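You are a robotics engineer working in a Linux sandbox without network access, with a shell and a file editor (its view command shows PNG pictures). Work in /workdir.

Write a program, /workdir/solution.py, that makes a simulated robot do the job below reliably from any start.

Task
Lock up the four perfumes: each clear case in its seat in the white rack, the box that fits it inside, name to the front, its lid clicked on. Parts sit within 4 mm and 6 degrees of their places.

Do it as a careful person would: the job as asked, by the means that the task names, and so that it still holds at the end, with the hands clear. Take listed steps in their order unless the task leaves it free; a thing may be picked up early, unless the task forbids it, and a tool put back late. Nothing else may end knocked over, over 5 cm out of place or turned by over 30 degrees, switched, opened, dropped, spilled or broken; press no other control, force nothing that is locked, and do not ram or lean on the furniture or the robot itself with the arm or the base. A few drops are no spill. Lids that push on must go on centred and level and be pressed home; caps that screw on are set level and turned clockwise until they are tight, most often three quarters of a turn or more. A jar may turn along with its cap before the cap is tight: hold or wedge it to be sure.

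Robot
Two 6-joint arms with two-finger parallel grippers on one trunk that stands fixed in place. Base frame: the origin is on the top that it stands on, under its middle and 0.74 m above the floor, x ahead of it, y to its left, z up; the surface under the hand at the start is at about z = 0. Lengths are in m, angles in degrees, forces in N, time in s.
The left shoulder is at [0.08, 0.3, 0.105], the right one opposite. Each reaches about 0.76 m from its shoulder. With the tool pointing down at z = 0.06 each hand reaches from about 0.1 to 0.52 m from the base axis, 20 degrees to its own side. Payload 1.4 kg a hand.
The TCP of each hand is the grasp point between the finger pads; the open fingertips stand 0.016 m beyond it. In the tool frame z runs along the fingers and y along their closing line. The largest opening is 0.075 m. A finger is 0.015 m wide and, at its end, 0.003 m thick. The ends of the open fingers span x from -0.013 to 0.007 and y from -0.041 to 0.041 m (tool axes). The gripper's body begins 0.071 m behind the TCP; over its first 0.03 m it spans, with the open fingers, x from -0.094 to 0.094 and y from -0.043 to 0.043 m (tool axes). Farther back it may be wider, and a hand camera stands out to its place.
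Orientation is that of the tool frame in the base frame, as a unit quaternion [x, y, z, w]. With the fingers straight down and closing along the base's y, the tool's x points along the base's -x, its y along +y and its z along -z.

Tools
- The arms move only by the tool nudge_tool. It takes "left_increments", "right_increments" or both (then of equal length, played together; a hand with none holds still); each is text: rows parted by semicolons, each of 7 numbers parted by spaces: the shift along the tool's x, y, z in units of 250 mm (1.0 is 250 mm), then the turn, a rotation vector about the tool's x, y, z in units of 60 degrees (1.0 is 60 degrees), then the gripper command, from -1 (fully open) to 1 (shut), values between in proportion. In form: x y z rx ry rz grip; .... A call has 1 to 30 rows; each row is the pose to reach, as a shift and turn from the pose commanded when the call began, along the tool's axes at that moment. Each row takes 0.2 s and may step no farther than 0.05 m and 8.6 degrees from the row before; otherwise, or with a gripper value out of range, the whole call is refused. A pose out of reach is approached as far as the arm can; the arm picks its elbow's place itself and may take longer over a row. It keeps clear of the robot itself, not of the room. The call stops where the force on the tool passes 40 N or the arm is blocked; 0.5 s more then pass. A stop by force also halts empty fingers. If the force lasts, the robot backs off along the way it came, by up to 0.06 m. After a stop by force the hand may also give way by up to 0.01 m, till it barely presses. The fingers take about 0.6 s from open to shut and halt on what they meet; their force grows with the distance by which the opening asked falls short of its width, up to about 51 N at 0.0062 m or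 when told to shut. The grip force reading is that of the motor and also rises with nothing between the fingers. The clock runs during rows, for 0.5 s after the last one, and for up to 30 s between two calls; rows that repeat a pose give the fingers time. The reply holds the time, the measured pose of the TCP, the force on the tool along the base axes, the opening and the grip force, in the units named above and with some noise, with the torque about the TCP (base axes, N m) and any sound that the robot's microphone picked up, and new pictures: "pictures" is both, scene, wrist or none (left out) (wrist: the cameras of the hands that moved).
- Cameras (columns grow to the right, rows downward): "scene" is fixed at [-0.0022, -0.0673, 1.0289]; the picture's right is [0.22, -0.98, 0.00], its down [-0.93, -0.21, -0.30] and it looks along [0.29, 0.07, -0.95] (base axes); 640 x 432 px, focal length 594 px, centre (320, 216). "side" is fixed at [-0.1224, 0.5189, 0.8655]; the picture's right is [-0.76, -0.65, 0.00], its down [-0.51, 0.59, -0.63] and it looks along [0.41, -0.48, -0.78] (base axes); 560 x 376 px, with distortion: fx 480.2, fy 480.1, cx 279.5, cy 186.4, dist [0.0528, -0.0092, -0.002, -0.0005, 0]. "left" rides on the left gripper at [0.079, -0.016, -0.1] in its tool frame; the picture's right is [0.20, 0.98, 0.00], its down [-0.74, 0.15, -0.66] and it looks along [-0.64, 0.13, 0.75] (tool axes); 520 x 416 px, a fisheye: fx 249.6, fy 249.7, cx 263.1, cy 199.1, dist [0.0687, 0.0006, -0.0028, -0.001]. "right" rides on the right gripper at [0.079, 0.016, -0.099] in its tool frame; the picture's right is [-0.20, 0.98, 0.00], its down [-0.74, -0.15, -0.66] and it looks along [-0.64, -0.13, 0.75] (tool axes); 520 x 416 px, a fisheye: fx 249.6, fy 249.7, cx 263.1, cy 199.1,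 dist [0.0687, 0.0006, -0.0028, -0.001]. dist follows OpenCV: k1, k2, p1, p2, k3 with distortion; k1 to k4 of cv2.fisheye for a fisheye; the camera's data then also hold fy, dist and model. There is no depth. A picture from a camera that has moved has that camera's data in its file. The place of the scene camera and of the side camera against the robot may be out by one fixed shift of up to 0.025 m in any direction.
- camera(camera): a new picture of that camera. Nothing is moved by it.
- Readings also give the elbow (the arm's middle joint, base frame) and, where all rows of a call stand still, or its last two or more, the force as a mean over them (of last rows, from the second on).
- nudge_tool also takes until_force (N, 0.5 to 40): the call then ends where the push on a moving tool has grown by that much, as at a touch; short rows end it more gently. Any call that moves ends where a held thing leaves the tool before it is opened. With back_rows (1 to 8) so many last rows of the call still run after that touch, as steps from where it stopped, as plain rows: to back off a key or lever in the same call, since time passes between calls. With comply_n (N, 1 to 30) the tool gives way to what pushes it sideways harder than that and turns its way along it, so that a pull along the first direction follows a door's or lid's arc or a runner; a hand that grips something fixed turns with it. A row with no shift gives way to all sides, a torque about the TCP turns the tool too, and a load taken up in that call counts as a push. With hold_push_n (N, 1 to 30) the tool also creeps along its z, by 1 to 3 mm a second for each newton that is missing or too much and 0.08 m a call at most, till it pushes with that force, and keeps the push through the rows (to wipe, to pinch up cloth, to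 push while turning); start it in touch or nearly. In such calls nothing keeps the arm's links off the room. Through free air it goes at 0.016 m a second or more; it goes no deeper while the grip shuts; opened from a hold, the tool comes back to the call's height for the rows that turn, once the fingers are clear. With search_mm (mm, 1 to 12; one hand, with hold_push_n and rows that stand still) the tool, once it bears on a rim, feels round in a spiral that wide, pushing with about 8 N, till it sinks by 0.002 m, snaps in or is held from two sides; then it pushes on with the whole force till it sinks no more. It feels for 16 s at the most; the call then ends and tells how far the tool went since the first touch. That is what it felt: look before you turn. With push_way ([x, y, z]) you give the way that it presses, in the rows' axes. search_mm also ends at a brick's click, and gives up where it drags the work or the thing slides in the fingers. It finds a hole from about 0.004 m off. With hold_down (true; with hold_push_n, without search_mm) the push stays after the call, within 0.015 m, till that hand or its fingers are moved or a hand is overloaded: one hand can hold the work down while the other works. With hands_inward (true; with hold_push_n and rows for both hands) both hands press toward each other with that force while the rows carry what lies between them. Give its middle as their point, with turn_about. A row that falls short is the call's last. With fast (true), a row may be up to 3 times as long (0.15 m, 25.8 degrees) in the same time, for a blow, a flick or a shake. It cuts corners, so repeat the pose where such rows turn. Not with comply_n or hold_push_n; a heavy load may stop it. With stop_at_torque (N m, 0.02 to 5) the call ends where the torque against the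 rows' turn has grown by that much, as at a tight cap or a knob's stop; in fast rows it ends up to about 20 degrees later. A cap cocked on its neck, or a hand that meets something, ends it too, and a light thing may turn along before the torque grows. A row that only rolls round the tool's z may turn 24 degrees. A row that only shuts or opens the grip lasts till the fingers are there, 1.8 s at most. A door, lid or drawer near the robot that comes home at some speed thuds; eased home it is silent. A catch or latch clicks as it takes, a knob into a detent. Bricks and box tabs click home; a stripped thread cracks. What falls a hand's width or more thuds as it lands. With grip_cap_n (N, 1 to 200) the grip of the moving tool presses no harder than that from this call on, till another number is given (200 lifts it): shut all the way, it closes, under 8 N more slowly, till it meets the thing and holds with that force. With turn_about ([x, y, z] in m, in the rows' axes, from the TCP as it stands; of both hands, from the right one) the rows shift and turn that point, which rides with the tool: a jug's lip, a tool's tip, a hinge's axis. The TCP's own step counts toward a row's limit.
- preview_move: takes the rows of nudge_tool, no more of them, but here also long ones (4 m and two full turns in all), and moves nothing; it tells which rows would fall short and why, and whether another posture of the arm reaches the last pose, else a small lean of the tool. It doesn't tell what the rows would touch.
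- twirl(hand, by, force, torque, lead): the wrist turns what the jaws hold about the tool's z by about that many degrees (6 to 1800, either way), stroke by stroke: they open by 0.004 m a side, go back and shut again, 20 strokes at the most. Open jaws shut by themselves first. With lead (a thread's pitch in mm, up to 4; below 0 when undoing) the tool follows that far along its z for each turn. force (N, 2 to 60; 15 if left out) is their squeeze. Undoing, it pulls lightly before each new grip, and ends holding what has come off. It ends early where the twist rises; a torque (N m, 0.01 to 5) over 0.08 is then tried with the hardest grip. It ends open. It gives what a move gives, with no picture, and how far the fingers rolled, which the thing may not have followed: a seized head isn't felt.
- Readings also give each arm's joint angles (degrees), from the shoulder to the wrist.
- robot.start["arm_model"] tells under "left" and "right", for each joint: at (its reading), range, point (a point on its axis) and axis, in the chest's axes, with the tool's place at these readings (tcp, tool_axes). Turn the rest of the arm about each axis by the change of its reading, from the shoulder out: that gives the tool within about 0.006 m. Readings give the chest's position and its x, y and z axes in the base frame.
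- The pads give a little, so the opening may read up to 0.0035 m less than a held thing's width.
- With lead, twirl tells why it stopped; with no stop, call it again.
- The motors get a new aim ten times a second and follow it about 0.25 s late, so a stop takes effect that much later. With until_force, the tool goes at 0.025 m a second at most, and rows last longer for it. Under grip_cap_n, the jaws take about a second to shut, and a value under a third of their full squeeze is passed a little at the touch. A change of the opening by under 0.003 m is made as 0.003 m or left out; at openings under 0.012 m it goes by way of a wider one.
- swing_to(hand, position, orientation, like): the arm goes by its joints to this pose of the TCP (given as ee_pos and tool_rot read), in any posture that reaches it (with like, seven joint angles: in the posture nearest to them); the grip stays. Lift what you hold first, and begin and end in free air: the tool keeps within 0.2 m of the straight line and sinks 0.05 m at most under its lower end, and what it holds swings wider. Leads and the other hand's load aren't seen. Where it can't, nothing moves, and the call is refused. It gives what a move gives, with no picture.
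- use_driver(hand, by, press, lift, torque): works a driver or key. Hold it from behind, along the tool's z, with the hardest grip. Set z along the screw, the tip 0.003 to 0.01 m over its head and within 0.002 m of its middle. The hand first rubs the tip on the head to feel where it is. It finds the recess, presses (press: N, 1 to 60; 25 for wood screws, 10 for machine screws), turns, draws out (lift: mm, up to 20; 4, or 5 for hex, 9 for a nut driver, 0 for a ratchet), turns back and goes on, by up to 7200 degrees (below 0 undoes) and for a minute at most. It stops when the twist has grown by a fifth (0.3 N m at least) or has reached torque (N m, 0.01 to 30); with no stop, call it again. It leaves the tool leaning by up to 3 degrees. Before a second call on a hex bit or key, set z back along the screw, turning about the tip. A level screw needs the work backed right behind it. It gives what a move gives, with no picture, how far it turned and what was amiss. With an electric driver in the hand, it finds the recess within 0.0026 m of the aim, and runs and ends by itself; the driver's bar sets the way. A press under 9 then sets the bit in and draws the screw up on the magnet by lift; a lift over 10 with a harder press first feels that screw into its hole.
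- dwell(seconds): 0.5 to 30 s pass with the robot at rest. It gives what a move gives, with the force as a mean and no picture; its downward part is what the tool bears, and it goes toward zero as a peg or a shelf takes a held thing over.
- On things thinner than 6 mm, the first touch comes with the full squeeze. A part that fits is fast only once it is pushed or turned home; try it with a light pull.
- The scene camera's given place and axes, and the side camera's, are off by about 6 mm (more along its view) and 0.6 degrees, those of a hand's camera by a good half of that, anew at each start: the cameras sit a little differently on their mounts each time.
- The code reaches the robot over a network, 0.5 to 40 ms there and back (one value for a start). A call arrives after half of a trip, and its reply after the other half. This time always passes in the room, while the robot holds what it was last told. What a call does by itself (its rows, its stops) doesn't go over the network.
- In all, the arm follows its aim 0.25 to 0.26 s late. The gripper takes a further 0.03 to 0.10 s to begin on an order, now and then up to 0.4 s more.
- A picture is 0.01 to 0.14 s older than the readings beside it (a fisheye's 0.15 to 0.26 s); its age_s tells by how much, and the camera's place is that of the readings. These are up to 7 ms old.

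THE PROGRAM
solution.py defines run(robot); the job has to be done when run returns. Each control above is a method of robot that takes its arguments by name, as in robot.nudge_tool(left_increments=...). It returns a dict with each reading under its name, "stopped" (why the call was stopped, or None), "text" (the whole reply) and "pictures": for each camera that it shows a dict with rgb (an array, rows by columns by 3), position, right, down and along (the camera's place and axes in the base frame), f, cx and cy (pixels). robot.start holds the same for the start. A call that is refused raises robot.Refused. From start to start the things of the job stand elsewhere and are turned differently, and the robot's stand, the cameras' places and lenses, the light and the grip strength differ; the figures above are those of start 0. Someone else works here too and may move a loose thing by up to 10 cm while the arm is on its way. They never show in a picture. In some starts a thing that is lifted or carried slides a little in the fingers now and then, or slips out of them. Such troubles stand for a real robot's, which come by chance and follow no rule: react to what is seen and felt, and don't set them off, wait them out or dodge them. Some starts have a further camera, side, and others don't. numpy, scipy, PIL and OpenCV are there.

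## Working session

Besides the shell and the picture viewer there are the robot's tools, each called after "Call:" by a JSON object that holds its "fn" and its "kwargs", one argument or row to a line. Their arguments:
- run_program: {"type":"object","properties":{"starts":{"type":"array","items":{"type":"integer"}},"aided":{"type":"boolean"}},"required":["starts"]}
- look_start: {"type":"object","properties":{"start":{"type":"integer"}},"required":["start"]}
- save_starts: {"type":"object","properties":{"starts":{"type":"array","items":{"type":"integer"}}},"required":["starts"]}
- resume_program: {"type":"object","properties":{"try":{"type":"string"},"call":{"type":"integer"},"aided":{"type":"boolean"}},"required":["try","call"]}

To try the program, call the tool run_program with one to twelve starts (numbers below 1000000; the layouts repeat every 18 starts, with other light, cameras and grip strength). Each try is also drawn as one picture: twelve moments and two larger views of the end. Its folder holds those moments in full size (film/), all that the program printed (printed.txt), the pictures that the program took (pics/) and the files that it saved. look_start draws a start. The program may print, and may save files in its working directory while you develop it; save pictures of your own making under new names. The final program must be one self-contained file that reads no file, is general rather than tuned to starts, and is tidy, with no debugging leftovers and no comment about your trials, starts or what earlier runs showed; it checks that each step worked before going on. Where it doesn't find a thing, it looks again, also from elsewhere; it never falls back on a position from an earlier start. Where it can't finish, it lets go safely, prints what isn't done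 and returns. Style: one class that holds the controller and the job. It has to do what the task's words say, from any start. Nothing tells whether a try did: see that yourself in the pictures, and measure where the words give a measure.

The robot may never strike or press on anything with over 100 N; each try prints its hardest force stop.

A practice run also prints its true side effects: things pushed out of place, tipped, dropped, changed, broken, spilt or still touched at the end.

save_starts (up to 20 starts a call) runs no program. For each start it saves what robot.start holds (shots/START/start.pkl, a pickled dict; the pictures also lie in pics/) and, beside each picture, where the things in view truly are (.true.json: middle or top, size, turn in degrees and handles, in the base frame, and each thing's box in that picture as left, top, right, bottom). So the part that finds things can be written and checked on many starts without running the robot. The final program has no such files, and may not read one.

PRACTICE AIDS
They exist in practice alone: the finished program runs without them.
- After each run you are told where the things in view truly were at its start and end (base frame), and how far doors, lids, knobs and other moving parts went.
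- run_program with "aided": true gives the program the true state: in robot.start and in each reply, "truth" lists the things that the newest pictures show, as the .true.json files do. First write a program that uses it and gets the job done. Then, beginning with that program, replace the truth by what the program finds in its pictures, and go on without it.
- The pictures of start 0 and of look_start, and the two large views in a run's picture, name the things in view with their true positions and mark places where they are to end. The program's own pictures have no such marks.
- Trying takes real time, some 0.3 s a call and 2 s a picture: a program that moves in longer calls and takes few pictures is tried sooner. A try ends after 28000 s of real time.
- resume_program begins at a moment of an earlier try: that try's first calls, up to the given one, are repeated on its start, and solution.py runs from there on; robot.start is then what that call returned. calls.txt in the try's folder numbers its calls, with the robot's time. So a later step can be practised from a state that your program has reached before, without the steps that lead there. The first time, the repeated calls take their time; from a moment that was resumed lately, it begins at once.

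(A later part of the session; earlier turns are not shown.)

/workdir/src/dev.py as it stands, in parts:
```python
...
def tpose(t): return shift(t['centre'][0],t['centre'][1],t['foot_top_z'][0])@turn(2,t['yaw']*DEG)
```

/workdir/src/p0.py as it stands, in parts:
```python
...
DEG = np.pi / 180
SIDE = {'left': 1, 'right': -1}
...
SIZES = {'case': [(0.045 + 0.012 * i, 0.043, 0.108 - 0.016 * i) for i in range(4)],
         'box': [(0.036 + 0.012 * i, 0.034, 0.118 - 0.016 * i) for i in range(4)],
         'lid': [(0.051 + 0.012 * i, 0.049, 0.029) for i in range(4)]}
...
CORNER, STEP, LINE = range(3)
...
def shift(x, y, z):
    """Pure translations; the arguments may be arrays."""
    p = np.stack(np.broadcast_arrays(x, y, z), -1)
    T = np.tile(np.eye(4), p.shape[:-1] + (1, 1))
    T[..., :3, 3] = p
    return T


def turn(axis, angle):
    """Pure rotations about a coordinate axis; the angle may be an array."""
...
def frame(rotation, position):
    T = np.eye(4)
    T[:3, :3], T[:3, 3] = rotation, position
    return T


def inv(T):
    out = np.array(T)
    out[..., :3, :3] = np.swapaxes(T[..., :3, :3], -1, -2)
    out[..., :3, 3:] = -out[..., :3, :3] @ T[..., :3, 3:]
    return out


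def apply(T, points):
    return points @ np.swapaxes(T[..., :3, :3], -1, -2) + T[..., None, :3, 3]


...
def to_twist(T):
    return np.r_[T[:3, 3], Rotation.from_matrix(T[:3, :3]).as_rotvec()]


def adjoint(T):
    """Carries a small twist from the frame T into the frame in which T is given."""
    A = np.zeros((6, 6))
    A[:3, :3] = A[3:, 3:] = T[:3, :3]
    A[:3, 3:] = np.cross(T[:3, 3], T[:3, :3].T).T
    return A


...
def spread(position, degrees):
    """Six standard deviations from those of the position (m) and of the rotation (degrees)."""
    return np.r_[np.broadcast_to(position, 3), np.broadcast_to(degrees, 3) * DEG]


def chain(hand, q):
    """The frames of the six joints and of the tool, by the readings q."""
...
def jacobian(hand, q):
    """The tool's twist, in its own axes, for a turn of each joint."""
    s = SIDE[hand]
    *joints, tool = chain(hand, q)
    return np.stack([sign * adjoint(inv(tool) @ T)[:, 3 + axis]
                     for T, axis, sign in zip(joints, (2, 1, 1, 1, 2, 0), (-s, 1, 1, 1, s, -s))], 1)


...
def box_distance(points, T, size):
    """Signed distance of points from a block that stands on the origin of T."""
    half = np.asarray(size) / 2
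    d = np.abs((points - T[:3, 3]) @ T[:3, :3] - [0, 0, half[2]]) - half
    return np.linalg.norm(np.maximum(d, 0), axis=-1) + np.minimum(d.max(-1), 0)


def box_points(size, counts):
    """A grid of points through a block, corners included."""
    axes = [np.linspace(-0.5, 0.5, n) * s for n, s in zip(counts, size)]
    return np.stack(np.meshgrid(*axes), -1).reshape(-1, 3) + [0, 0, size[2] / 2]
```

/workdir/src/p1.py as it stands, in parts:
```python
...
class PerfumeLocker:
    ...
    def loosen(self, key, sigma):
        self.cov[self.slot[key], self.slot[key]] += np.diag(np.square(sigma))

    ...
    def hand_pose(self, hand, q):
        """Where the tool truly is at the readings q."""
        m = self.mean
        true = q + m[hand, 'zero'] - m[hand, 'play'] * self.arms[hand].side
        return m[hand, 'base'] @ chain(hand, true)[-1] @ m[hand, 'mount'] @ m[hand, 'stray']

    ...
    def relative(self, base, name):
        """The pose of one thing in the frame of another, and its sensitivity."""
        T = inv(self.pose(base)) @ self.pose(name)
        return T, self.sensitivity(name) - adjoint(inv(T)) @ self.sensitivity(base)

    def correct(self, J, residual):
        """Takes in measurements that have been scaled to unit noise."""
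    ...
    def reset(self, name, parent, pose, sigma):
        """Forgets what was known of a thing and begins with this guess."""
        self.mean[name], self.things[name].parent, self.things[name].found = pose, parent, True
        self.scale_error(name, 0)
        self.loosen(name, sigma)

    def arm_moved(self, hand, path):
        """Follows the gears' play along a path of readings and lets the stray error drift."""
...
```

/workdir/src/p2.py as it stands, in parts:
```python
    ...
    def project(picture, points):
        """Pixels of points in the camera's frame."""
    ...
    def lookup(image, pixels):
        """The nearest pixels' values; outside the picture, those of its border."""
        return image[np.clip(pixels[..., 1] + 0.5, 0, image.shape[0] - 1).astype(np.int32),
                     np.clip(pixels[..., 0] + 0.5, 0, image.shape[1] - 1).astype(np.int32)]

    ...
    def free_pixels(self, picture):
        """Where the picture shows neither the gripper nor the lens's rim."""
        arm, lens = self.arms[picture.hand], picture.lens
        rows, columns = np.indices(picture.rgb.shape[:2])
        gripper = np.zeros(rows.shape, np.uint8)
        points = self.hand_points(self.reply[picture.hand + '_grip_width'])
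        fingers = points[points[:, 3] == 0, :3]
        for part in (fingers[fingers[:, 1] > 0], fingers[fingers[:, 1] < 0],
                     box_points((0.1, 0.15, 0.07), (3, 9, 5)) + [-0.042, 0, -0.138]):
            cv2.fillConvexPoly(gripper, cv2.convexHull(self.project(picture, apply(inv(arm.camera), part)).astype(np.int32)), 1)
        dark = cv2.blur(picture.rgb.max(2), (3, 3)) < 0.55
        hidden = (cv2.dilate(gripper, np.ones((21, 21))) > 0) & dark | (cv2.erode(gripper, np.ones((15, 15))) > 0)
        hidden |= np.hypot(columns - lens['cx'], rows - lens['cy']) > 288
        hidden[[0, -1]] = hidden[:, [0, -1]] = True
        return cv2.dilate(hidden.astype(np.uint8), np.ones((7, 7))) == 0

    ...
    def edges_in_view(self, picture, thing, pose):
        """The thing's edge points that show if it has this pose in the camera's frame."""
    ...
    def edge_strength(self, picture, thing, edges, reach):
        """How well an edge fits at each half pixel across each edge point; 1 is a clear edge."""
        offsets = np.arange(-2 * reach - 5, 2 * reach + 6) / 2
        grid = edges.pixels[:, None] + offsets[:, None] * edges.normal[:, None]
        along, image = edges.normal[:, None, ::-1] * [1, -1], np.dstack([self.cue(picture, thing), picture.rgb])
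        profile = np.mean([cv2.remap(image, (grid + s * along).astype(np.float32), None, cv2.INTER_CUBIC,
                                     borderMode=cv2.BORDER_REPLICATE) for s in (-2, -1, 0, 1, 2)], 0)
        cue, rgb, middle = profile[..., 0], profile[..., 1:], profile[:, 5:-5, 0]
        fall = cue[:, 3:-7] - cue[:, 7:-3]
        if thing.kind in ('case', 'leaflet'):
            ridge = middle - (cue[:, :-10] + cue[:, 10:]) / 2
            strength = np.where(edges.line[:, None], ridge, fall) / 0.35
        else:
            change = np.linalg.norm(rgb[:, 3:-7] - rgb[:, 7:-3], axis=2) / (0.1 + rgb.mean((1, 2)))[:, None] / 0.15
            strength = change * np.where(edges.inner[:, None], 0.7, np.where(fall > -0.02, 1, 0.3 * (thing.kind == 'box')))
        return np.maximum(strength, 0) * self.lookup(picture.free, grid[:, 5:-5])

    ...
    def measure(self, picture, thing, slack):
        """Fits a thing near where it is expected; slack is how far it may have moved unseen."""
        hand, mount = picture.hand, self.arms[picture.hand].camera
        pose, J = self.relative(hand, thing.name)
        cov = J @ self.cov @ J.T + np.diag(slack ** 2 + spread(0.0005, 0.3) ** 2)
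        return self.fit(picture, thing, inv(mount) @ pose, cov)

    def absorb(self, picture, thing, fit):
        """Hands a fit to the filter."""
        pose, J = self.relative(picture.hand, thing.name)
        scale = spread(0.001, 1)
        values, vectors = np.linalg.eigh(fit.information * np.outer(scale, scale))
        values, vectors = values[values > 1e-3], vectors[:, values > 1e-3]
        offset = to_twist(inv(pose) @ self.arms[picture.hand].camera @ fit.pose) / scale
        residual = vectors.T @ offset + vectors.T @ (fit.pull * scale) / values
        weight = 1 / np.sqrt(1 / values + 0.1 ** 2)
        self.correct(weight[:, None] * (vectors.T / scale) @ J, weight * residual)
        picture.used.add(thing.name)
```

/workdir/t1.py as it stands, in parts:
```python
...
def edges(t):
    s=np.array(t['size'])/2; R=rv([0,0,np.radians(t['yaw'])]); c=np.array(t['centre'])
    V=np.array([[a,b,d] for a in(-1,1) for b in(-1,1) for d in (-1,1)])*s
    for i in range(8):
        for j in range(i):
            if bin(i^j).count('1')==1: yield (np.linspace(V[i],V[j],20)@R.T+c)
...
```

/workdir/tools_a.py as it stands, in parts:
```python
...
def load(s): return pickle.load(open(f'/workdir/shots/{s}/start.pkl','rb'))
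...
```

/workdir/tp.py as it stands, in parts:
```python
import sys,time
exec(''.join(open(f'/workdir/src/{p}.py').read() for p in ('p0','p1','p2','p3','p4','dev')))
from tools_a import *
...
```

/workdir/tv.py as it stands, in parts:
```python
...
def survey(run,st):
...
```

```bash
cd /workdir; cat > t21.py <<'E'
from tp import *
np.set_printoptions(precision=2,suppress=True,linewidth=200)
L=pickle.load(open('runs/008_start1/j.pkl','rb'))
for h in SIDE:
    for n,back in ((1,1.5),(2,1.5),(6,1.5),(12,1.5),(3,.6)):
        E=np.array([(x[6]-x[5])/DEG for x in L if x[:4]==('ap',h,n,back)])
        print(h,n,back,'mean',E.mean(0),'rep sd',E[1:5].std(0),'var sd',E[5:].std(0))
    print(np.array([(x[6]-x[5])/DEG for x in L if x[:2]==('j2',h)])[:8])
for x in L:
    if x[0]=='press' and x[3]>.04:
        T=chain('left',x[6])[-1]; R=T[:3,:3]; tau=jacobian('left',x[6]).T@np.r_[R.T@x[4][:3],R.T@x[4][3:]]
        print(x[2],'%.3f'%x[3],T[:3,3]*1000,x[4][:3],'dq',(x[5]-x[6])/DEG,'tau',tau)
E
python3 t21.py
```

```text
left 1 1.5 mean [-0.13  0.09  0.72 -0.47 -0.05 -0.52] rep sd [0.19 0.21 0.26 0.19 0.05 0.23] var sd [0.21 0.23 0.53 0.35 0.17 0.21]
left 2 1.5 mean [-0.1   0.23  0.4  -0.49  0.08 -0.22] rep sd [0.19 0.13 0.24 0.13 0.13 0.26] var sd [0.2  0.25 0.36 0.25 0.15 0.18]
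left 6 1.5 mean [-0.08  0.13  0.15 -0.28 -0.   -0.22] rep sd [0.1  0.03 0.18 0.07 0.04 0.04] var sd [0.07 0.19 0.32 0.21 0.1  0.12]
left 12 1.5 mean [-0.15  0.06  0.18 -0.37 -0.04 -0.2 ] rep sd [0.07 0.09 0.13 0.21 0.18 0.15] var sd [0.09 0.17 0.16 0.1  0.13 0.12]
left 3 0.6 mean [-0.14  0.13  0.25 -0.33 -0.03 -0.3 ] rep sd [0.07 0.31 0.29 0.23 0.12 0.16] var sd [0.1  0.23 0.25 0.2  0.08 0.11]
[[ 0.03  0.21  0.29 -0.18  0.3   0.18]
 [ 0.03  0.94  0.3  -0.22  0.27  0.13]
 [ 0.03  1.51  0.26 -0.17  0.35  0.21]
 [ 0.1   2.18  0.16 -0.05  0.44  0.23]
 [ 0.2   0.61  0.09 -0.14  0.36  0.26]
 [ 0.16  1.39  0.15 -0.16  0.36  0.42]
 [ 0.29  1.84 -0.04 -0.07  0.42  0.47]
 [ 0.22  2.49  0.09 -0.16  0.37  0.35]]
right 1 1.5 mean [-0.01 -0.25  0.95 -0.59  0.23  0.19] rep sd [0.15 0.2  0.29 0.07 0.09 0.19] var sd [0.22 0.23 0.39 0.26 0.18 0.2 ]
right 2 1.5 mean [ 0.    0.05  0.42 -0.38  0.35  0.24] rep sd [0.12 0.21 0.61 0.37 0.19 0.2 ] var sd [0.26 0.37 0.45 0.34 0.22 0.21]
right 6 1.5 mean [-0.04 -0.21  0.55 -0.51  0.3   0.23] rep sd [0.12 0.13 0.34 0.19 0.19 0.08] var sd [0.13 0.17 0.28 0.21 0.17 0.14]
right 12 1.5 mean [-0.12 -0.09  0.54 -0.46  0.17  0.15] rep sd [0.1  0.19 0.22 0.13 0.11 0.14] var sd [0.13 0.2  0.29 0.24 0.12 0.16]
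right 3 0.6 mean [ 0.06 -0.07  0.64 -0.43  0.24  0.19] rep sd [0.06 0.1  0.35 0.13 0.06 0.11] var sd [0.14 0.24 0.48 0.32 0.18 0.13]
[[ 0.08  0.45  0.07 -0.03  0.11  0.17]
 [ 0.    0.95  0.04  0.    0.01  0.15]
 [ 0.04  1.69  0.08 -0.02  0.01  0.11]
 [ 0.05  2.04  0.28 -0.19  0.01  0.09]
 [ 0.01  0.72 -0.03  0.06 -0.01 -0.06]
 [ 0.01  1.56 -0.2   0.19 -0.11 -0.03]
 [ 0.31  1.52  0.02 -0.07  0.14  0.22]
 [ 0.35  2.38 -0.05 -0.    0.17  0.17]]
0 0.040 [201.8 167.7  26.2] [0.7 0.  3.2] dq [-0.14  0.52  1.15 -1.12  0.18  0.21] tau [-0.01 -0.49 -0.72  0.08 -0.   -0.08]
0 0.044 [202.  167.7  21.8] [0.3 0.1 3.2] dq [-0.09  0.48  1.09 -1.02  0.18  0.14] tau [-0.02 -0.44 -0.56  0.19 -0.07 -0.03]
0 0.048 [202.2 167.9  18.1] [ 0.4 -1.5  4.7] dq [-0.02  0.53  1.13 -1.12  0.18  0.21] tau [ 0.22 -0.77 -1.18  0.02 -0.29  0.01]
0 0.052 [201.7 167.9  15.2] [-0.1 -0.5  7.5] dq [-0.09  0.78  1.19 -1.43  0.18  0.14] tau [ 0.11 -1.3  -1.51  0.21 -0.18 -0.01]
0 0.056 [201.7 167.8  15.1] [-0.4 -0.5 11.6] dq [-0.11  1.25  1.76 -2.47  0.18  0.12] tau [ 0.09 -1.85 -2.07  0.55 -0.3   0.06]
0 0.060 [201.7 167.8  15. ] [-1.1  0.3 15.9] dq [-0.11  1.76  2.31 -3.53  0.18  0.12] tau [ 0.08 -2.5  -2.53  0.93 -0.38  0.01]
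0 0.064 [201.7 167.7  14.8] [-1.1  1.8 19.4] dq [-0.07  2.18  2.9  -4.63  0.24  0.05] tau [-0.1  -3.07 -2.93  1.22 -0.34 -0.08]
0 0.068 [201.4 167.7  14.8] [ 0.1  1.5 22.5] dq [-0.06  2.69  3.45 -5.79  0.31  0.05] tau [-0.25 -3.69 -3.92  1.07 -0.34 -0.04]
0 0.072 [200.9 168.1  13.3] [ 0.   0.2 26.2] dq [ 0.22  2.77  3.94 -6.83  0.64  0.11] tau [-0.06 -4.42 -4.83  1.04 -0.62  0.03]
0 0.076 [199.  168.6  12. ] [ 1.   2.1 29.1] dq [ 0.11  3.27  4.15 -7.87  0.74  0.11] tau [-0.51 -4.8  -5.17  1.29 -0.37  0.01]
0 0.080 [198.8 168.7  11.7] [ 0.4  2.3 32.5] dq [ 0.27  3.76  4.63 -8.98  0.97  0.27] tau [-0.45 -5.41 -5.66  1.48 -0.5  -0.01]
25 0.040 [202.4 167.8  18.8] [ 0.2 -0.2  5. ] dq [-0.04 -0.37 -0.21  1.14 -0.25 -0.37] tau [-0.02 -0.74 -1.34 -0.13  0.17 -0.04]
25 0.044 [203.2 167.6  17.1] [-2.7  0.1  7.5] dq [ 0.2  -0.2   0.24  0.67 -0.12 -0.25] tau [ 0.28 -1.   -1.35  0.25 -0.12  0.  ]
25 0.048 [203.3 167.6  16.9] [-3.1 -1.3 11.8] dq [ 0.22  0.22  0.94 -0.44 -0.11 -0.22] tau [ 0.44 -1.83 -2.84 -0.15 -0.17  0.15]
25 0.052 [202.7 167.7  16.5] [-3.9  1.3 17.1] dq [ 0.12  0.58  1.66 -1.75 -0.12 -0.36] tau [ 0.16 -2.5  -3.45  0.26  0.05  0.07]
25 0.056 [202.7 167.8  16. ] [-5.1 -1.  20.7] dq [ 0.15  0.89  2.39 -2.9  -0.07 -0.13] tau [ 0.64 -3.18 -4.73 -0.1  -0.26  0.16]
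25 0.060 [202.4 167.8  14.9] [-5.4 -0.2 25.8] dq [ 0.09  1.01  3.11 -4.06 -0.04 -0.01] tau [ 0.53 -4.   -5.84 -0.1  -0.09  0.16]
25 0.064 [202.2 167.6  14.7] [-6.7  3.  31. ] dq [-0.01  1.55  3.77 -5.27 -0.05  0.01] tau [ 0.31 -4.58 -6.15  0.5   0.01  0.01]
```

```bash
cd /workdir
python3 - <<'E'
s=open('src/p2.py').read()
s=s.replace("""            strength = np.where(edges.line[:, None], ridge, fall) / 0.35
""","""            darker = np.log(np.maximum(rgb[:, 7:-3, 1], 0.02) / np.maximum(rgb[:, 3:-7, 1], 0.02))
            step = np.clip(fall / 0.2, -1, 2) * 0.6 + np.clip(darker / 0.08, -0.5, 2) * 0.5
            strength = np.where(edges.line[:, None], ridge / 0.3, step)
""")
s=s.replace("box_points((0.1, 0.15, 0.07), (3, 9, 5)) + [-0.042, 0, -0.138]","box_points((0.09, 0.1, 0.06), (3, 9, 5)) + [-0.045, 0, -0.13]")
open('src/p2.py','w').write(s)
E
cat > src/p2b.py <<'E'

    # ------------------------------------------------------------------ finding things

    def recall(self, picture):
        """Sets the filter's arm to where it was when the picture was taken."""
        self.arm_moved(picture.hand, [picture.q])
        self.arms[picture.hand].side = picture.side

    def camera_pose(self, picture):
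        return self.hand_pose(picture.hand, picture.q) @ self.arms[picture.hand].camera

    def convincing(self, thing, fit):
        return fit is not None and fit.count >= 20 and fit.quality >= (0.6 if thing.kind == 'case' else 0.7) + 4 / fit.count

    def track(self, picture, slack=None):
        """Updates the filter from all known things in a picture and returns their fits.

        slack maps the names of things that may have shifted to how far.
        """
        slack, fits, first = slack or {}, {}, True
        camera = inv(self.camera_pose(picture))
        things = [t for t in self.things.values() if t.found and t.kind != 'leaflet' and t.name not in picture.used]
        rank = {t.name: len(self.edges_in_view(picture, t, camera @ self.pose(t.name)).J) * (0.4 if t.kind == 'case' else 1)
                for t in things}
        for thing in sorted(things, key=lambda t: (t.name in slack, t.parent in SIDE, -rank[t.name])):
            fit = fits[thing.name] = self.measure(picture, thing, slack.get(thing.name, spread([0.001, 0.001, 0], [0, 0, 1])))
            if not self.convincing(thing, fit):
                continue
            if self.surprise(picture, thing, fit) > 4:
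                if first and thing.parent not in SIDE:
                    self.loosen((picture.hand, 'stray'), 2 * self.STRAY)
                self.loosen(thing.name, slack.get(thing.name, spread([0.001, 0.001, 0], [0, 0, 1])))
            self.correct(*self.evidence(picture, thing, fit))
            picture.used.add(thing.name)
            first = False
        return fits

    def surprise(self, picture, thing, fit):
        """How far a fit lies from what the filter expects, in standard deviations."""
        J, residual = self.evidence(picture, thing, fit)
        return np.sqrt(residual @ np.linalg.solve(J @ self.cov @ J.T + np.eye(len(J)), residual))

    def contrast(self, thing, poses, pictures, width):
        """For each pose, how much more the pictures look like the thing just inside its outline than outside."""
        model = thing.outline
        k = np.arange(len(model.points))[::max(1, len(model.points) // 70)]
        corner, line = model.style[k] == CORNER, model.style[k] == LINE
        out = width * (model.b[k] + model.a[k] * corner[:, None])
        probes = np.vstack([model.points[k] - out * ~line[:, None], model.points[k] + out * (1 + line[:, None] / 2),
                            model.points[k] - 1.5 * out]).astype(np.float32)
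        total, count = np.zeros(len(poses)), np.zeros(len(poses))
        for picture in pictures:
            camera = self.camera_pose(picture)
            local = (inv(camera) @ poses).astype(np.float32)
            sight = inv(local)[:, None, :3, 3] - model.points[k]
            face_a, face_b = (sight * model.a[k]).sum(-1), (sight * model.b[k]).sum(-1)
            inside, outside, beyond = np.split(self.project(picture, apply(local, probes)), 3, 1)
            shown = np.where(corner, face_a * face_b < 0, face_a >= 0) & self.lookup(picture.free, inside) & self.lookup(picture.free, outside)
            cue = cv2.GaussianBlur(self.cue(picture, thing), (0, 0), 1)
            around = self.lookup(cue, outside)
            step = self.lookup(cue, inside) - np.where(line, (around + self.lookup(cue, beyond)) / 2, around)
            weight = shown * np.clip(0.35 / np.linalg.norm(local[:, :3, 3], axis=1), 0, 1)[:, None] ** 2
            scale = np.where(line, 0.2, 0.35 if thing.kind == 'case' else 0.6)
            total += (np.clip(step / scale, -0.5, 1) * weight).sum(1)
            count += weight.sum(1)
        return total / (count + 0.15 * len(k))

    def candidates(self, thing, pictures, area, rest, count):
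        """The best places (score, pose) for a thing that rests in the given way within an area (x, x, y, y)."""
        x, y = (v.ravel() for v in np.meshgrid(np.arange(*area[:2], 0.006), np.arange(*area[2:], 0.006)))
        middle = rest @ [0, 0, thing.size[2] / 2, 1]
        if thing.kind in SIZES:
            yaws, body = np.arange(0, 180, 10) * DEG, apply(rest, box_points(thing.size * 0.6, (2, 2, 2)) + [0, 0, 0.2 * thing.size[2]])
            body = np.c_[body[:, :2] - middle[:2], body[:, 2]] * [min(thing.size) / max(thing.size)] * [1, 1, max(thing.size) / min(thing.size)]
            votes, seen = np.zeros(len(x)), np.zeros(len(x))
            for picture in pictures:
                pixels = self.project(picture, apply(inv(self.camera_pose(picture)) @ shift(x, y, 0), body))
                free = self.lookup(picture.free, pixels)
                votes += (free * np.clip(self.lookup(cv2.blur(self.cue(picture, thing), (3, 3)), pixels) / 0.4, 0, 1)).mean(1)
                seen += free.mean(1)
            share = votes / (seen + 0.3)
            keep = np.argsort(-share)[:min(450, (share > 0.3).sum())]
            x, y = x[keep], y[keep]
        else:
            yaws = np.arange(-108, -71, 2.5) * DEG
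        centred = shift(-middle[0], -middle[1], 0) @ rest
        poses = (shift(x, y, 0)[:, None] @ turn(2, yaws) @ centred).reshape(-1, 4, 4)
        if not len(poses):
            return []
        scores = np.concatenate([self.contrast(thing, poses[k:k + 2000], pictures, 0.004) for k in range(0, len(poses), 2000)])
        found = []
        for _ in range(count):
            pose = poses[scores.argmax()]
            scores[np.linalg.norm(poses[:, :2, 3] - pose[:2, 3], axis=1) < 0.02] = -1
            for size in (1, 0.4):
                dx, dy, angle = self.random.normal(0, size, (3, 120)) * [[0.002], [0.002], [(yaws[1] - yaws[0]) / 2]]
                near = pose @ inv(centred) @ shift(dx, dy, 0) @ turn(2, angle) @ centred
                fine = self.contrast(thing, near, pictures, 0.0025)
                pose = near[fine.argmax()]
            found.append((fine.max(), pose))
        return sorted(found, key=lambda f: -f[0])

    def find_rack(self, pictures):
        """Finds the rack in one of a hand's pictures, which also shows that arm's main errors."""
        rack = self.things['rack']
        for picture in pictures:
            self.recall(picture)
            _, J = self.relative(picture.hand, None)
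            fits = []
            for _, pose in self.candidates(rack, [picture], (0.27, 0.48, -0.15, 0.16), np.eye(4), 4):
                camera = adjoint(inv(pose)) @ J
                cov = 0.2 * camera @ self.cov @ camera.T + np.diag(spread(0.004, 1.5) ** 2)
                fits.append(self.fit(picture, rack, inv(self.camera_pose(picture)) @ pose, cov))
            fit = max(filter(None, fits), key=lambda f: f.quality, default=None)
            if fit is not None and fit.count > 180 and fit.quality > 0.8:
                if not rack.found:
                    seen = self.camera_pose(picture) @ fit.pose
                    self.reset('rack', None, shift(*seen[:2, 3], 0) @ turn(2, np.arctan2(seen[1, 0], seen[0, 0])),
                               spread([0.05, 0.05, 0], [0, 0, 10]))
                self.correct(*self.evidence(picture, rack, fit))
                picture.used.add('rack')
                return True
        return False

    def overlap(self, thing, pose, other, other_pose):
        return box_distance(apply(pose, box_points(thing.size, (5, 4, 5))), other_pose, other.size).min() < -0.006

    def find(self, things, pictures, area, rests=(np.eye(4),)):
        """Looks for loose things of one kind, each in a place of its own."""
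        for thing in things:
            thing.found = False
        placed = [t for t in self.things.values() if t.found and t.kind != 'leaflet']
        choices = [(0, [])]
        for thing in things:
            options = [(score, pose) for rest in rests for score, pose in self.candidates(thing, pictures, area, rest, 4)
                       if score > 0.3 and not any(self.overlap(thing, pose, t, self.pose(t.name)) for t in placed)]
            choices += [(total + score, chosen + [(thing, pose)]) for total, chosen in choices for score, pose in options
                        if not any(self.overlap(thing, pose, *other) for other in chosen)]
            choices = sorted(choices, key=lambda c: -c[0])[:30]
        for thing, pose in choices[0][1]:
            self.reset(thing.name, None, pose, np.zeros(6))
            self.unsettle(thing.name, 0.003, 3)
            for picture in pictures:
                picture.used.discard(thing.name)
        self.dbg=choices[:3]

    def unsettle(self, name, distance, degrees):
        """The thing may have slid and turned on the table by this much."""
        axes = adjoint(frame(self.pose(name)[:3, :3].T, 0)) * spread([distance, distance, 0], [0, 0, degrees])
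        self.cov[self.slot[name], self.slot[name]] += axes @ axes.T

    def read_survey(self, pictures):
        """Finds everything in pictures from all over the table."""
        for hand in SIDE:
            if not self.find_rack([p for p in pictures if p.hand == hand]):
                return
        for kind, hands, area in (('rack', SIDE, None), ('lid', SIDE, (0.06, 0.42, -0.42, 0.42)),
                                  ('box', ['right'], (0.1, 0.66, -0.52, 0)), ('case', ['left'], (0.1, 0.66, 0, 0.56))):
            missing = [t for t in self.things.values() if t.kind == kind and not t.found]
            self.find(missing, [p for p in pictures if p.hand in hands], area)
            for picture in pictures:
                self.recall(picture)
                self.track(picture)
        x, y = self.pose('rack')[:2, 3]
        score, pose = self.candidates(self.things['leaflet'], pictures[:2] + pictures[6:8], (x + 0.16, x + 0.28, y - 0.1, y + 0.13), np.eye(4), 2)[0]
        self.reset('leaflet', None, pose, np.zeros(6))
        self.dbg=score
E
python3 - <<'E'
s=open('/workdir/src/p2.py').read()
s=s.replace('''    def absorb(self, picture, thing, fit):
        """Hands a fit to the filter."""''','''    def evidence(self, picture, thing, fit):
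        """A fit as measurements for the filter."""''')
s=s.replace('''        self.correct(weight[:, None] * (vectors.T / scale) @ J, weight * residual)
        picture.used.add(thing.name)
''','''        return weight[:, None] * (vectors.T / scale) @ J, weight * residual
''')
open('/workdir/src/p2.py','w').write(s)
E
sed -i "s/('p0','p1','p2','p3','p4','dev')/('p0','p1','p2','p2b','p3','p4','dev')/" tp.py
cat > td.py <<'E'
from tv import *
np.set_printoptions(precision=1,suppress=True,linewidth=200)
def errs(P,TR):
    N=[k for k in TR if P.things[k].found and k!='leaflet']
    A=np.array([P.pose(k)[:2,3] for k in N]); B=np.array([TR[k]['centre'][:2] for k in N])
    ok=np.linalg.norm(A-B,axis=1)<.04; a=A[ok]-A[ok].mean(0); b=B[ok]-B[ok].mean(0); th=np.arctan2((a[:,0]*b[:,1]-a[:,1]*b[:,0]).sum(),(a*b).sum())
    G=shift(*B[ok].mean(0),0)@turn(2,th)@shift(*-A[ok].mean(0),0); out=''
    for k,t in P.things.items():
        if k not in TR: continue
        if not t.found: out+=' %s:MISSING'%k; continue
        d=to_twist(inv(tpose(TR[k]))@G@P.pose(k)); m=360 if t.kind=='box' and 0 else 180; y=(d[5]/DEG+m/2)%m-m/2
        out+=' %s:%.1f/%.0f'%(k[:2]+t.kind[0],np.linalg.norm(d[:2])*1000,y)
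    return out
if __name__=='__main__':
  for st in map(int,sys.argv[2:]):
    P,pics,TR=survey(int(sys.argv[1]),st); t0=time.time()
    P.read_survey([pics[i] for i in (4,2,3,5,1,0,10,8,9,11,7,6)])
    print(st,'%.1fs'%(time.time()-t0),errs(P,TR),P.dbg if isinstance(P.dbg,float) else '')
E
python3 td.py 7 1 2 7 9 12 15
```

```text
Traceback (most recent call last):
  File "/workdir/td.py", line 16, in <module>
    P,pics,TR=survey(int(sys.argv[1]),st); t0=time.time()
              ~~~~~~^^^^^^^^^^^^^^^^^^^^^
  File "/workdir/tv.py", line 12, in survey
    for h in SIDE: P.arm_moved(h,[joints_for(h,P.tool_reading(h))])
                                               ~~~~~~~~~~~~~~^^^
  File "<string>", line 195, in tool_reading
KeyError: 'left_tool_rot'
```

```bash
cd /workdir; ls; ls src runs; cat build.py
```

```text
ak.py
build.py
ex1.py
ex2.py
fit4.pkl
fit4b0.pkl
fit4b1.pkl
kin.py
pics
plan.txt
rec.py
runs
shots
solution.py
src
start0
t1.py
t10.py
t11.py
t12.py
t13.py
t14.py
t15.py
t16.py
t17.py
t18.py
t19.py
t2.py
t20.py
t21.py
t22.py
t3.py
t4.py
t5.py
t6.py
t7.py
t8.py
t9.py
td.py
tools_a.py
tp.py
tv.py
v
vis0.py
runs:
003_start12
004_start4
005_start22
006_start0
006_start1
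006_start12
006_start16
006_start3
006_start9
007_start1
007_start12
007_start15
007_start2
007_start7
007_start9
008_start1

src:
dev.py
ex3.py
ex4.py
ex5.py
p0.py
p1.py
p2.py
p2b.py
p3.py
p4.py
rec.py
import sys
parts=sys.argv[1].split(','); out=sys.argv[2] if len(sys.argv)>2 else '/workdir/solution.py'
open(out,'w').write(''.join(open(f'/workdir/src/{p}.py').read() for p in parts))
```

```bash
cd /workdir; cat src/p0.py src/p1.py
```

```text
"""Lock up four perfumes: cases into the rack, boxes into the cases, lids clicked on.

The hand cameras do all the seeing. The edges of each thing are fitted in every picture, and one
Kalman filter holds the poses of the things together with the errors of both arms.
A thing's frame lies in the middle of its foot: x along its width, -y to its front, z up.
"""
from types import SimpleNamespace

import cv2
import numpy as np
from scipy.spatial.transform import Rotation

DEG = np.pi / 180
SIDE = {'left': 1, 'right': -1}

# The parts, from the tall set to the squat one.
SETS = ('tall', 'slim', 'broad', 'squat')
SIZES = {'case': [(0.045 + 0.012 * i, 0.043, 0.108 - 0.016 * i) for i in range(4)],
         'box': [(0.036 + 0.012 * i, 0.034, 0.118 - 0.016 * i) for i in range(4)],
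         'lid': [(0.051 + 0.012 * i, 0.049, 0.029) for i in range(4)]}
RACK_SIZE = (0.36, 0.08, 0.022)
LEAFLET_SIZE = (0.42, 0.193, 0.265)
SEATS = (-0.1423, -0.0653, 0.0235, 0.1241)
SEAT_FLOOR = 0.006
CASE_FLOOR = 0.003
LID_OVERLAP = 0.011

# What the parts look like.
CORNER, STEP, LINE = range(3)
STRIP = (0.345, 0.015)
SEAT_RIM = 0.001
RING = 0.011
DOT = 0.0085
BOX_COLOURS = ((24, 0.25, 0.7), (-80, 0.35, 1.5), (126, 0.4, 1.5), (13, 0.7, 2.5))

# The arms.
LINKS = ((0.02, 0, 0), (0, 0, 0.264), (0.245, 0, 0.06), (0.074, 0, 0), (0, 0, 0), (0.1663, 0, -0.044))
LOW = np.array([-75, -80, 20, -88, 2, -118]) * DEG
HIGH = np.array([110, 110, 172, 88, 178, 118]) * DEG
BAND = np.array([0.4, 1.2, 1.05, 1.45, 1.35, 0.85]) * DEG
PARK = np.array([0, -39, 102, 78, 90, 0]) * DEG
SURVEY = np.array([[0, -39, 102, 78, 90, 0], [28, -18, 97, 62, 120, -100], [62, -17, 98, 71, 114, 33],
                   [26, -25, 101, 76, 109, 85], [8, -25, 114, 68, 51, 85], [-22, -41, 109, 76, 70, 84]]) * DEG
OPEN = 0.075


def shift(x, y, z):
    """Pure translations; the arguments may be arrays."""
    p = np.stack(np.broadcast_arrays(x, y, z), -1)
    T = np.tile(np.eye(4), p.shape[:-1] + (1, 1))
    T[..., :3, 3] = p
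    return T


def turn(axis, angle):
    """Pure rotations about a coordinate axis; the angle may be an array."""
    T = np.tile(np.eye(4), np.shape(angle) + (1, 1))
    i, j = (axis + 1) % 3, (axis + 2) % 3
    T[..., i, i] = T[..., j, j] = np.cos(angle)
    T[..., j, i] = np.sin(angle)
    T[..., i, j] = -T[..., j, i]
    return T


def frame(rotation, position):
    T = np.eye(4)
    T[:3, :3], T[:3, 3] = rotation, position
    return T


def inv(T):
    out = np.array(T)
    out[..., :3, :3] = np.swapaxes(T[..., :3, :3], -1, -2)
    out[..., :3, 3:] = -out[..., :3, :3] @ T[..., :3, 3:]
    return out


def apply(T, points):
    return points @ np.swapaxes(T[..., :3, :3], -1, -2) + T[..., None, :3, 3]


def from_twist(d):
    """The pose that has the translation d[:3] and the rotation vector d[3:]."""
    return frame(Rotation.from_rotvec(d[3:]).as_matrix(), d[:3])


def to_twist(T):
    return np.r_[T[:3, 3], Rotation.from_matrix(T[:3, :3]).as_rotvec()]


def adjoint(T):
    """Carries a small twist from the frame T into the frame in which T is given."""
    A = np.zeros((6, 6))
    A[:3, :3] = A[3:, 3:] = T[:3, :3]
    A[:3, 3:] = np.cross(T[:3, 3], T[:3, :3].T).T
    return A


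def unit(v):
    return v / (np.linalg.norm(v, axis=-1, keepdims=True) + 1e-12)


def spread(position, degrees):
    """Six standard deviations from those of the position (m) and of the rotation (degrees)."""
    return np.r_[np.broadcast_to(position, 3), np.broadcast_to(degrees, 3) * DEG]


def chain(hand, q):
    """The frames of the six joints and of the tool, by the readings q."""
    s = SIDE[hand]
    angles = (q - np.array([0, 0, 90, 0, 90, 0]) * DEG) * [-s, 1, 1, 1, s, -s]
    T, frames = shift(0.06, 0.3 * s, 0.105), []
    for k, axis in enumerate((2, 1, 1, 1, 2, 0)):
        frames.append(T @ turn(axis, angles[..., k]))
        T = frames[-1] @ shift(*LINKS[k])
    return frames + [T @ turn(1, np.pi / 2)]


def jacobian(hand, q):
    """The tool's twist, in its own axes, for a turn of each joint."""
    s = SIDE[hand]
    *joints, tool = chain(hand, q)
    return np.stack([sign * adjoint(inv(tool) @ T)[:, 3 + axis]
                     for T, axis, sign in zip(joints, (2, 1, 1, 1, 2, 0), (-s, 1, 1, 1, s, -s))], 1)


def joints_for(hand, T):
    """Inverse kinematics. Out of reach, the elbow comes out straight, which is past its limit."""
    s, x, y, z = SIDE[hand], T[..., :3, 0], T[..., :3, 1], T[..., :3, 2]
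    wrist = T[..., :3, 3] - 0.1663 * z - 0.044 * x - [0.06, 0.3 * s, 0.105]
    azimuth = np.arctan2(wrist[..., 1], wrist[..., 0])
    c, n = np.cos(azimuth), np.sin(azimuth)
    pitch = np.arctan2(-z[..., 2], c * z[..., 0] + n * z[..., 1])
    yaw = np.arcsin(np.clip(c * z[..., 1] - n * z[..., 0], -1, 1))
    out = np.hypot(wrist[..., 0], wrist[..., 1]) - 0.02 - 0.074 * np.cos(pitch)
    up = wrist[..., 2] + 0.074 * np.sin(pitch)
    d, upper, fore = np.hypot(out, up), 0.264, np.hypot(0.245, 0.06)
    shoulder = np.arctan2(out, up) - np.arccos(np.clip((d * d + upper ** 2 - fore ** 2) / (2 * d * upper), -1, 1))
    elbow = np.arccos(np.clip((d * d - upper ** 2 - fore ** 2) / (2 * fore * upper), -1, 1)) + np.arctan2(0.06, 0.245)
    top = np.stack([c * np.sin(pitch), n * np.sin(pitch), np.cos(pitch)], -1)
    roll = np.arctan2((y * top).sum(-1), -(x * top).sum(-1))
    return np.stack([-s * azimuth, shoulder, elbow, pitch - shoulder - elbow + np.pi / 2,
                     np.pi / 2 + s * yaw, -s * roll], -1)


def box_distance(points, T, size):
    """Signed distance of points from a block that stands on the origin of T."""
    half = np.asarray(size) / 2
    d = np.abs((points - T[:3, 3]) @ T[:3, :3] - [0, 0, half[2]]) - half
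    return np.linalg.norm(np.maximum(d, 0), axis=-1) + np.minimum(d.max(-1), 0)


def box_points(size, counts):
    """A grid of points through a block, corners included."""
    axes = [np.linspace(-0.5, 0.5, n) * s for n, s in zip(counts, size)]
    return np.stack(np.meshgrid(*axes), -1).reshape(-1, 3) + [0, 0, size[2] / 2]


class Trouble(Exception):
    """A step did not work and has to be begun anew."""


class PerfumeLocker:
    STRAY = spread(0.0008, 0.2)

    def __init__(self, robot):
        self.robot = robot
        self.reply = robot.start
        self.random = np.random.default_rng(0)
        self.arms, self.things = {}, {}
        self.mean, self.slot, self.cov = {}, {}, np.zeros((0, 0))
        for hand in SIDE:
            tool = self.tool_reading(hand)
            q = joints_for(hand, tool)
            self.arms[hand] = SimpleNamespace(
                q=q, aim=q.copy(), side=np.zeros(6), opening=OPEN, grip=-1.0, held=None, white=None,
                camera=inv(tool) @ self.camera_reading(robot.start['pictures'][hand]))
            self.add_state((hand, 'zero'), np.zeros(6), np.full(6, 2 * DEG))
            self.add_state((hand, 'play'), np.array([0.15, 0, 0, 0.25, 0.25, 0.25]) * DEG, np.full(6, 0.1 * DEG))
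            self.add_state((hand, 'base'), np.eye(4), spread(0.01, 0.8))
            self.add_state((hand, 'mount'), np.eye(4), spread(0.004, 1.5))
            self.add_state((hand, 'stray'), np.eye(4), self.STRAY)
        self.add_thing('rack', 'rack', None, RACK_SIZE)
        self.add_thing('leaflet', 'leaflet', None, LEAFLET_SIZE)
        for kind, sizes in SIZES.items():
            for index, size in enumerate(sizes):
                self.add_thing(f'{SETS[index]} {kind}', kind, index, size)

    def add_thing(self, name, kind, index, size):
        self.things[name] = SimpleNamespace(name=name, kind=kind, index=index, size=np.array(size),
                                            outline=self.outline(kind, size), parent=None, found=False, done=False)
        self.add_state(name, np.eye(4), np.zeros(6))

    def tool_reading(self, hand):
        return frame(Rotation.from_quat(self.reply[hand + '_tool_rot']).as_matrix(), self.reply[hand + '_ee_pos'])

    @staticmethod
    def camera_reading(picture):
        axes = np.array([picture['right'], picture['down'], picture['along']]).T
        return frame(Rotation.from_matrix(axes).as_matrix(), picture['position'])

    # ------------------------------------------------------------------ the filter

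    def add_state(self, key, value, sigma):
        n = len(self.cov)
        self.mean[key], self.slot[key] = value, slice(n, n + 6)
        self.cov = np.pad(self.cov, (0, 6))
        self.loosen(key, sigma)

    def loosen(self, key, sigma):
        self.cov[self.slot[key], self.slot[key]] += np.diag(np.square(sigma))

    def scale_error(self, key, factor):
        self.cov[self.slot[key]] *= factor
        self.cov[:, self.slot[key]] *= factor

    def hand_pose(self, hand, q):
        """Where the tool truly is at the readings q."""
        m = self.mean
        true = q + m[hand, 'zero'] - m[hand, 'play'] * self.arms[hand].side
        return m[hand, 'base'] @ chain(hand, true)[-1] @ m[hand, 'mount'] @ m[hand, 'stray']

    def hand_joints(self, hand, pose, side=0):
        """The readings at which the tool truly has this pose, with the gears' play on this side."""
        m = self.mean
        true = joints_for(hand, inv(m[hand, 'base']) @ pose @ inv(m[hand, 'mount'] @ m[hand, 'stray']))
        return true - m[hand, 'zero'] + m[hand, 'play'] * side

    def pose(self, name):
        if name is None:
            return np.eye(4)
        if name in SIDE:
            return self.hand_pose(name, self.arms[name].q)
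        return self.pose(self.things[name].parent) @ self.mean[name]

    def sensitivity(self, name):
        """How the pose of a hand or thing, in its own axes, depends on the filter's errors."""
        J = np.zeros((6, len(self.cov)))
        if name in SIDE:
            arm, stray = self.arms[name], self.mean[name, 'stray']
            joints = adjoint(inv(self.mean[name, 'mount'] @ stray)) @ jacobian(name, arm.q + self.mean[name, 'zero'])
            J[:, self.slot[name, 'base']] = adjoint(inv(self.pose(name)) @ self.mean[name, 'base'])
            J[:, self.slot[name, 'zero']] = joints
            J[:, self.slot[name, 'play']] = -joints * arm.side
            J[:, self.slot[name, 'mount']] = adjoint(inv(stray))
            J[:, self.slot[name, 'stray']] = np.eye(6)
        elif name is not None:
            J = adjoint(inv(self.mean[name])) @ self.sensitivity(self.things[name].parent)
            J[:, self.slot[name]] += np.eye(6)
        return J

    def relative(self, base, name):
        """The pose of one thing in the frame of another, and its sensitivity."""
        T = inv(self.pose(base)) @ self.pose(name)
        return T, self.sensitivity(name) - adjoint(inv(T)) @ self.sensitivity(base)

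    def correct(self, J, residual):
        """Takes in measurements that have been scaled to unit noise."""
        gain = np.linalg.solve(J @ self.cov @ J.T + np.eye(len(J)), J @ self.cov).T
        keep = np.eye(len(self.cov)) - gain @ J
        self.cov = keep @ self.cov @ keep.T + gain @ gain.T
        step = gain @ residual
        for key, value in self.mean.items():
            d = step[self.slot[key]]
            self.mean[key] = value + d if value.ndim == 1 else value @ from_twist(d)

    def constrain(self, name, pose, sigma):
        """Takes in that a thing has this pose in its parent's frame."""
        J = np.zeros((6, len(self.cov)))
        J[:, self.slot[name]] = np.diag(1 / sigma)
        self.correct(J, to_twist(inv(self.mean[name]) @ pose) / sigma)

    def attach(self, name, parent):
        """From now on the thing rides on this hand or thing (None is the table)."""
        F = np.eye(len(self.cov))
        pose, F[self.slot[name]] = self.relative(parent, name)
        self.mean[name], self.things[name].parent = pose, parent
        self.cov = F @ self.cov @ F.T

    def reset(self, name, parent, pose, sigma):
        """Forgets what was known of a thing and begins with this guess."""
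        self.mean[name], self.things[name].parent, self.things[name].found = pose, parent, True
        self.scale_error(name, 0)
        self.loosen(name, sigma)

    def arm_moved(self, hand, path):
        """Follows the gears' play along a path of readings and lets the stray error drift."""
        arm, key, travel = self.arms[hand], (hand, 'stray'), 0
        start = arm.q
        for q in path:
            arm.side = np.clip(arm.side + (q - arm.q) / (0.3 * DEG), -1, 1)
            travel += np.abs(q - arm.q).max()
            arm.q = q
        keep = np.exp(-np.abs(arm.q - start).max() / 0.4 - min(travel, 0.03))
        self.mean[key] = from_twist(keep * to_twist(self.mean[key]))
        self.scale_error(key, keep)
        self.loosen(key, self.STRAY * np.sqrt(1 - keep ** 2))
```

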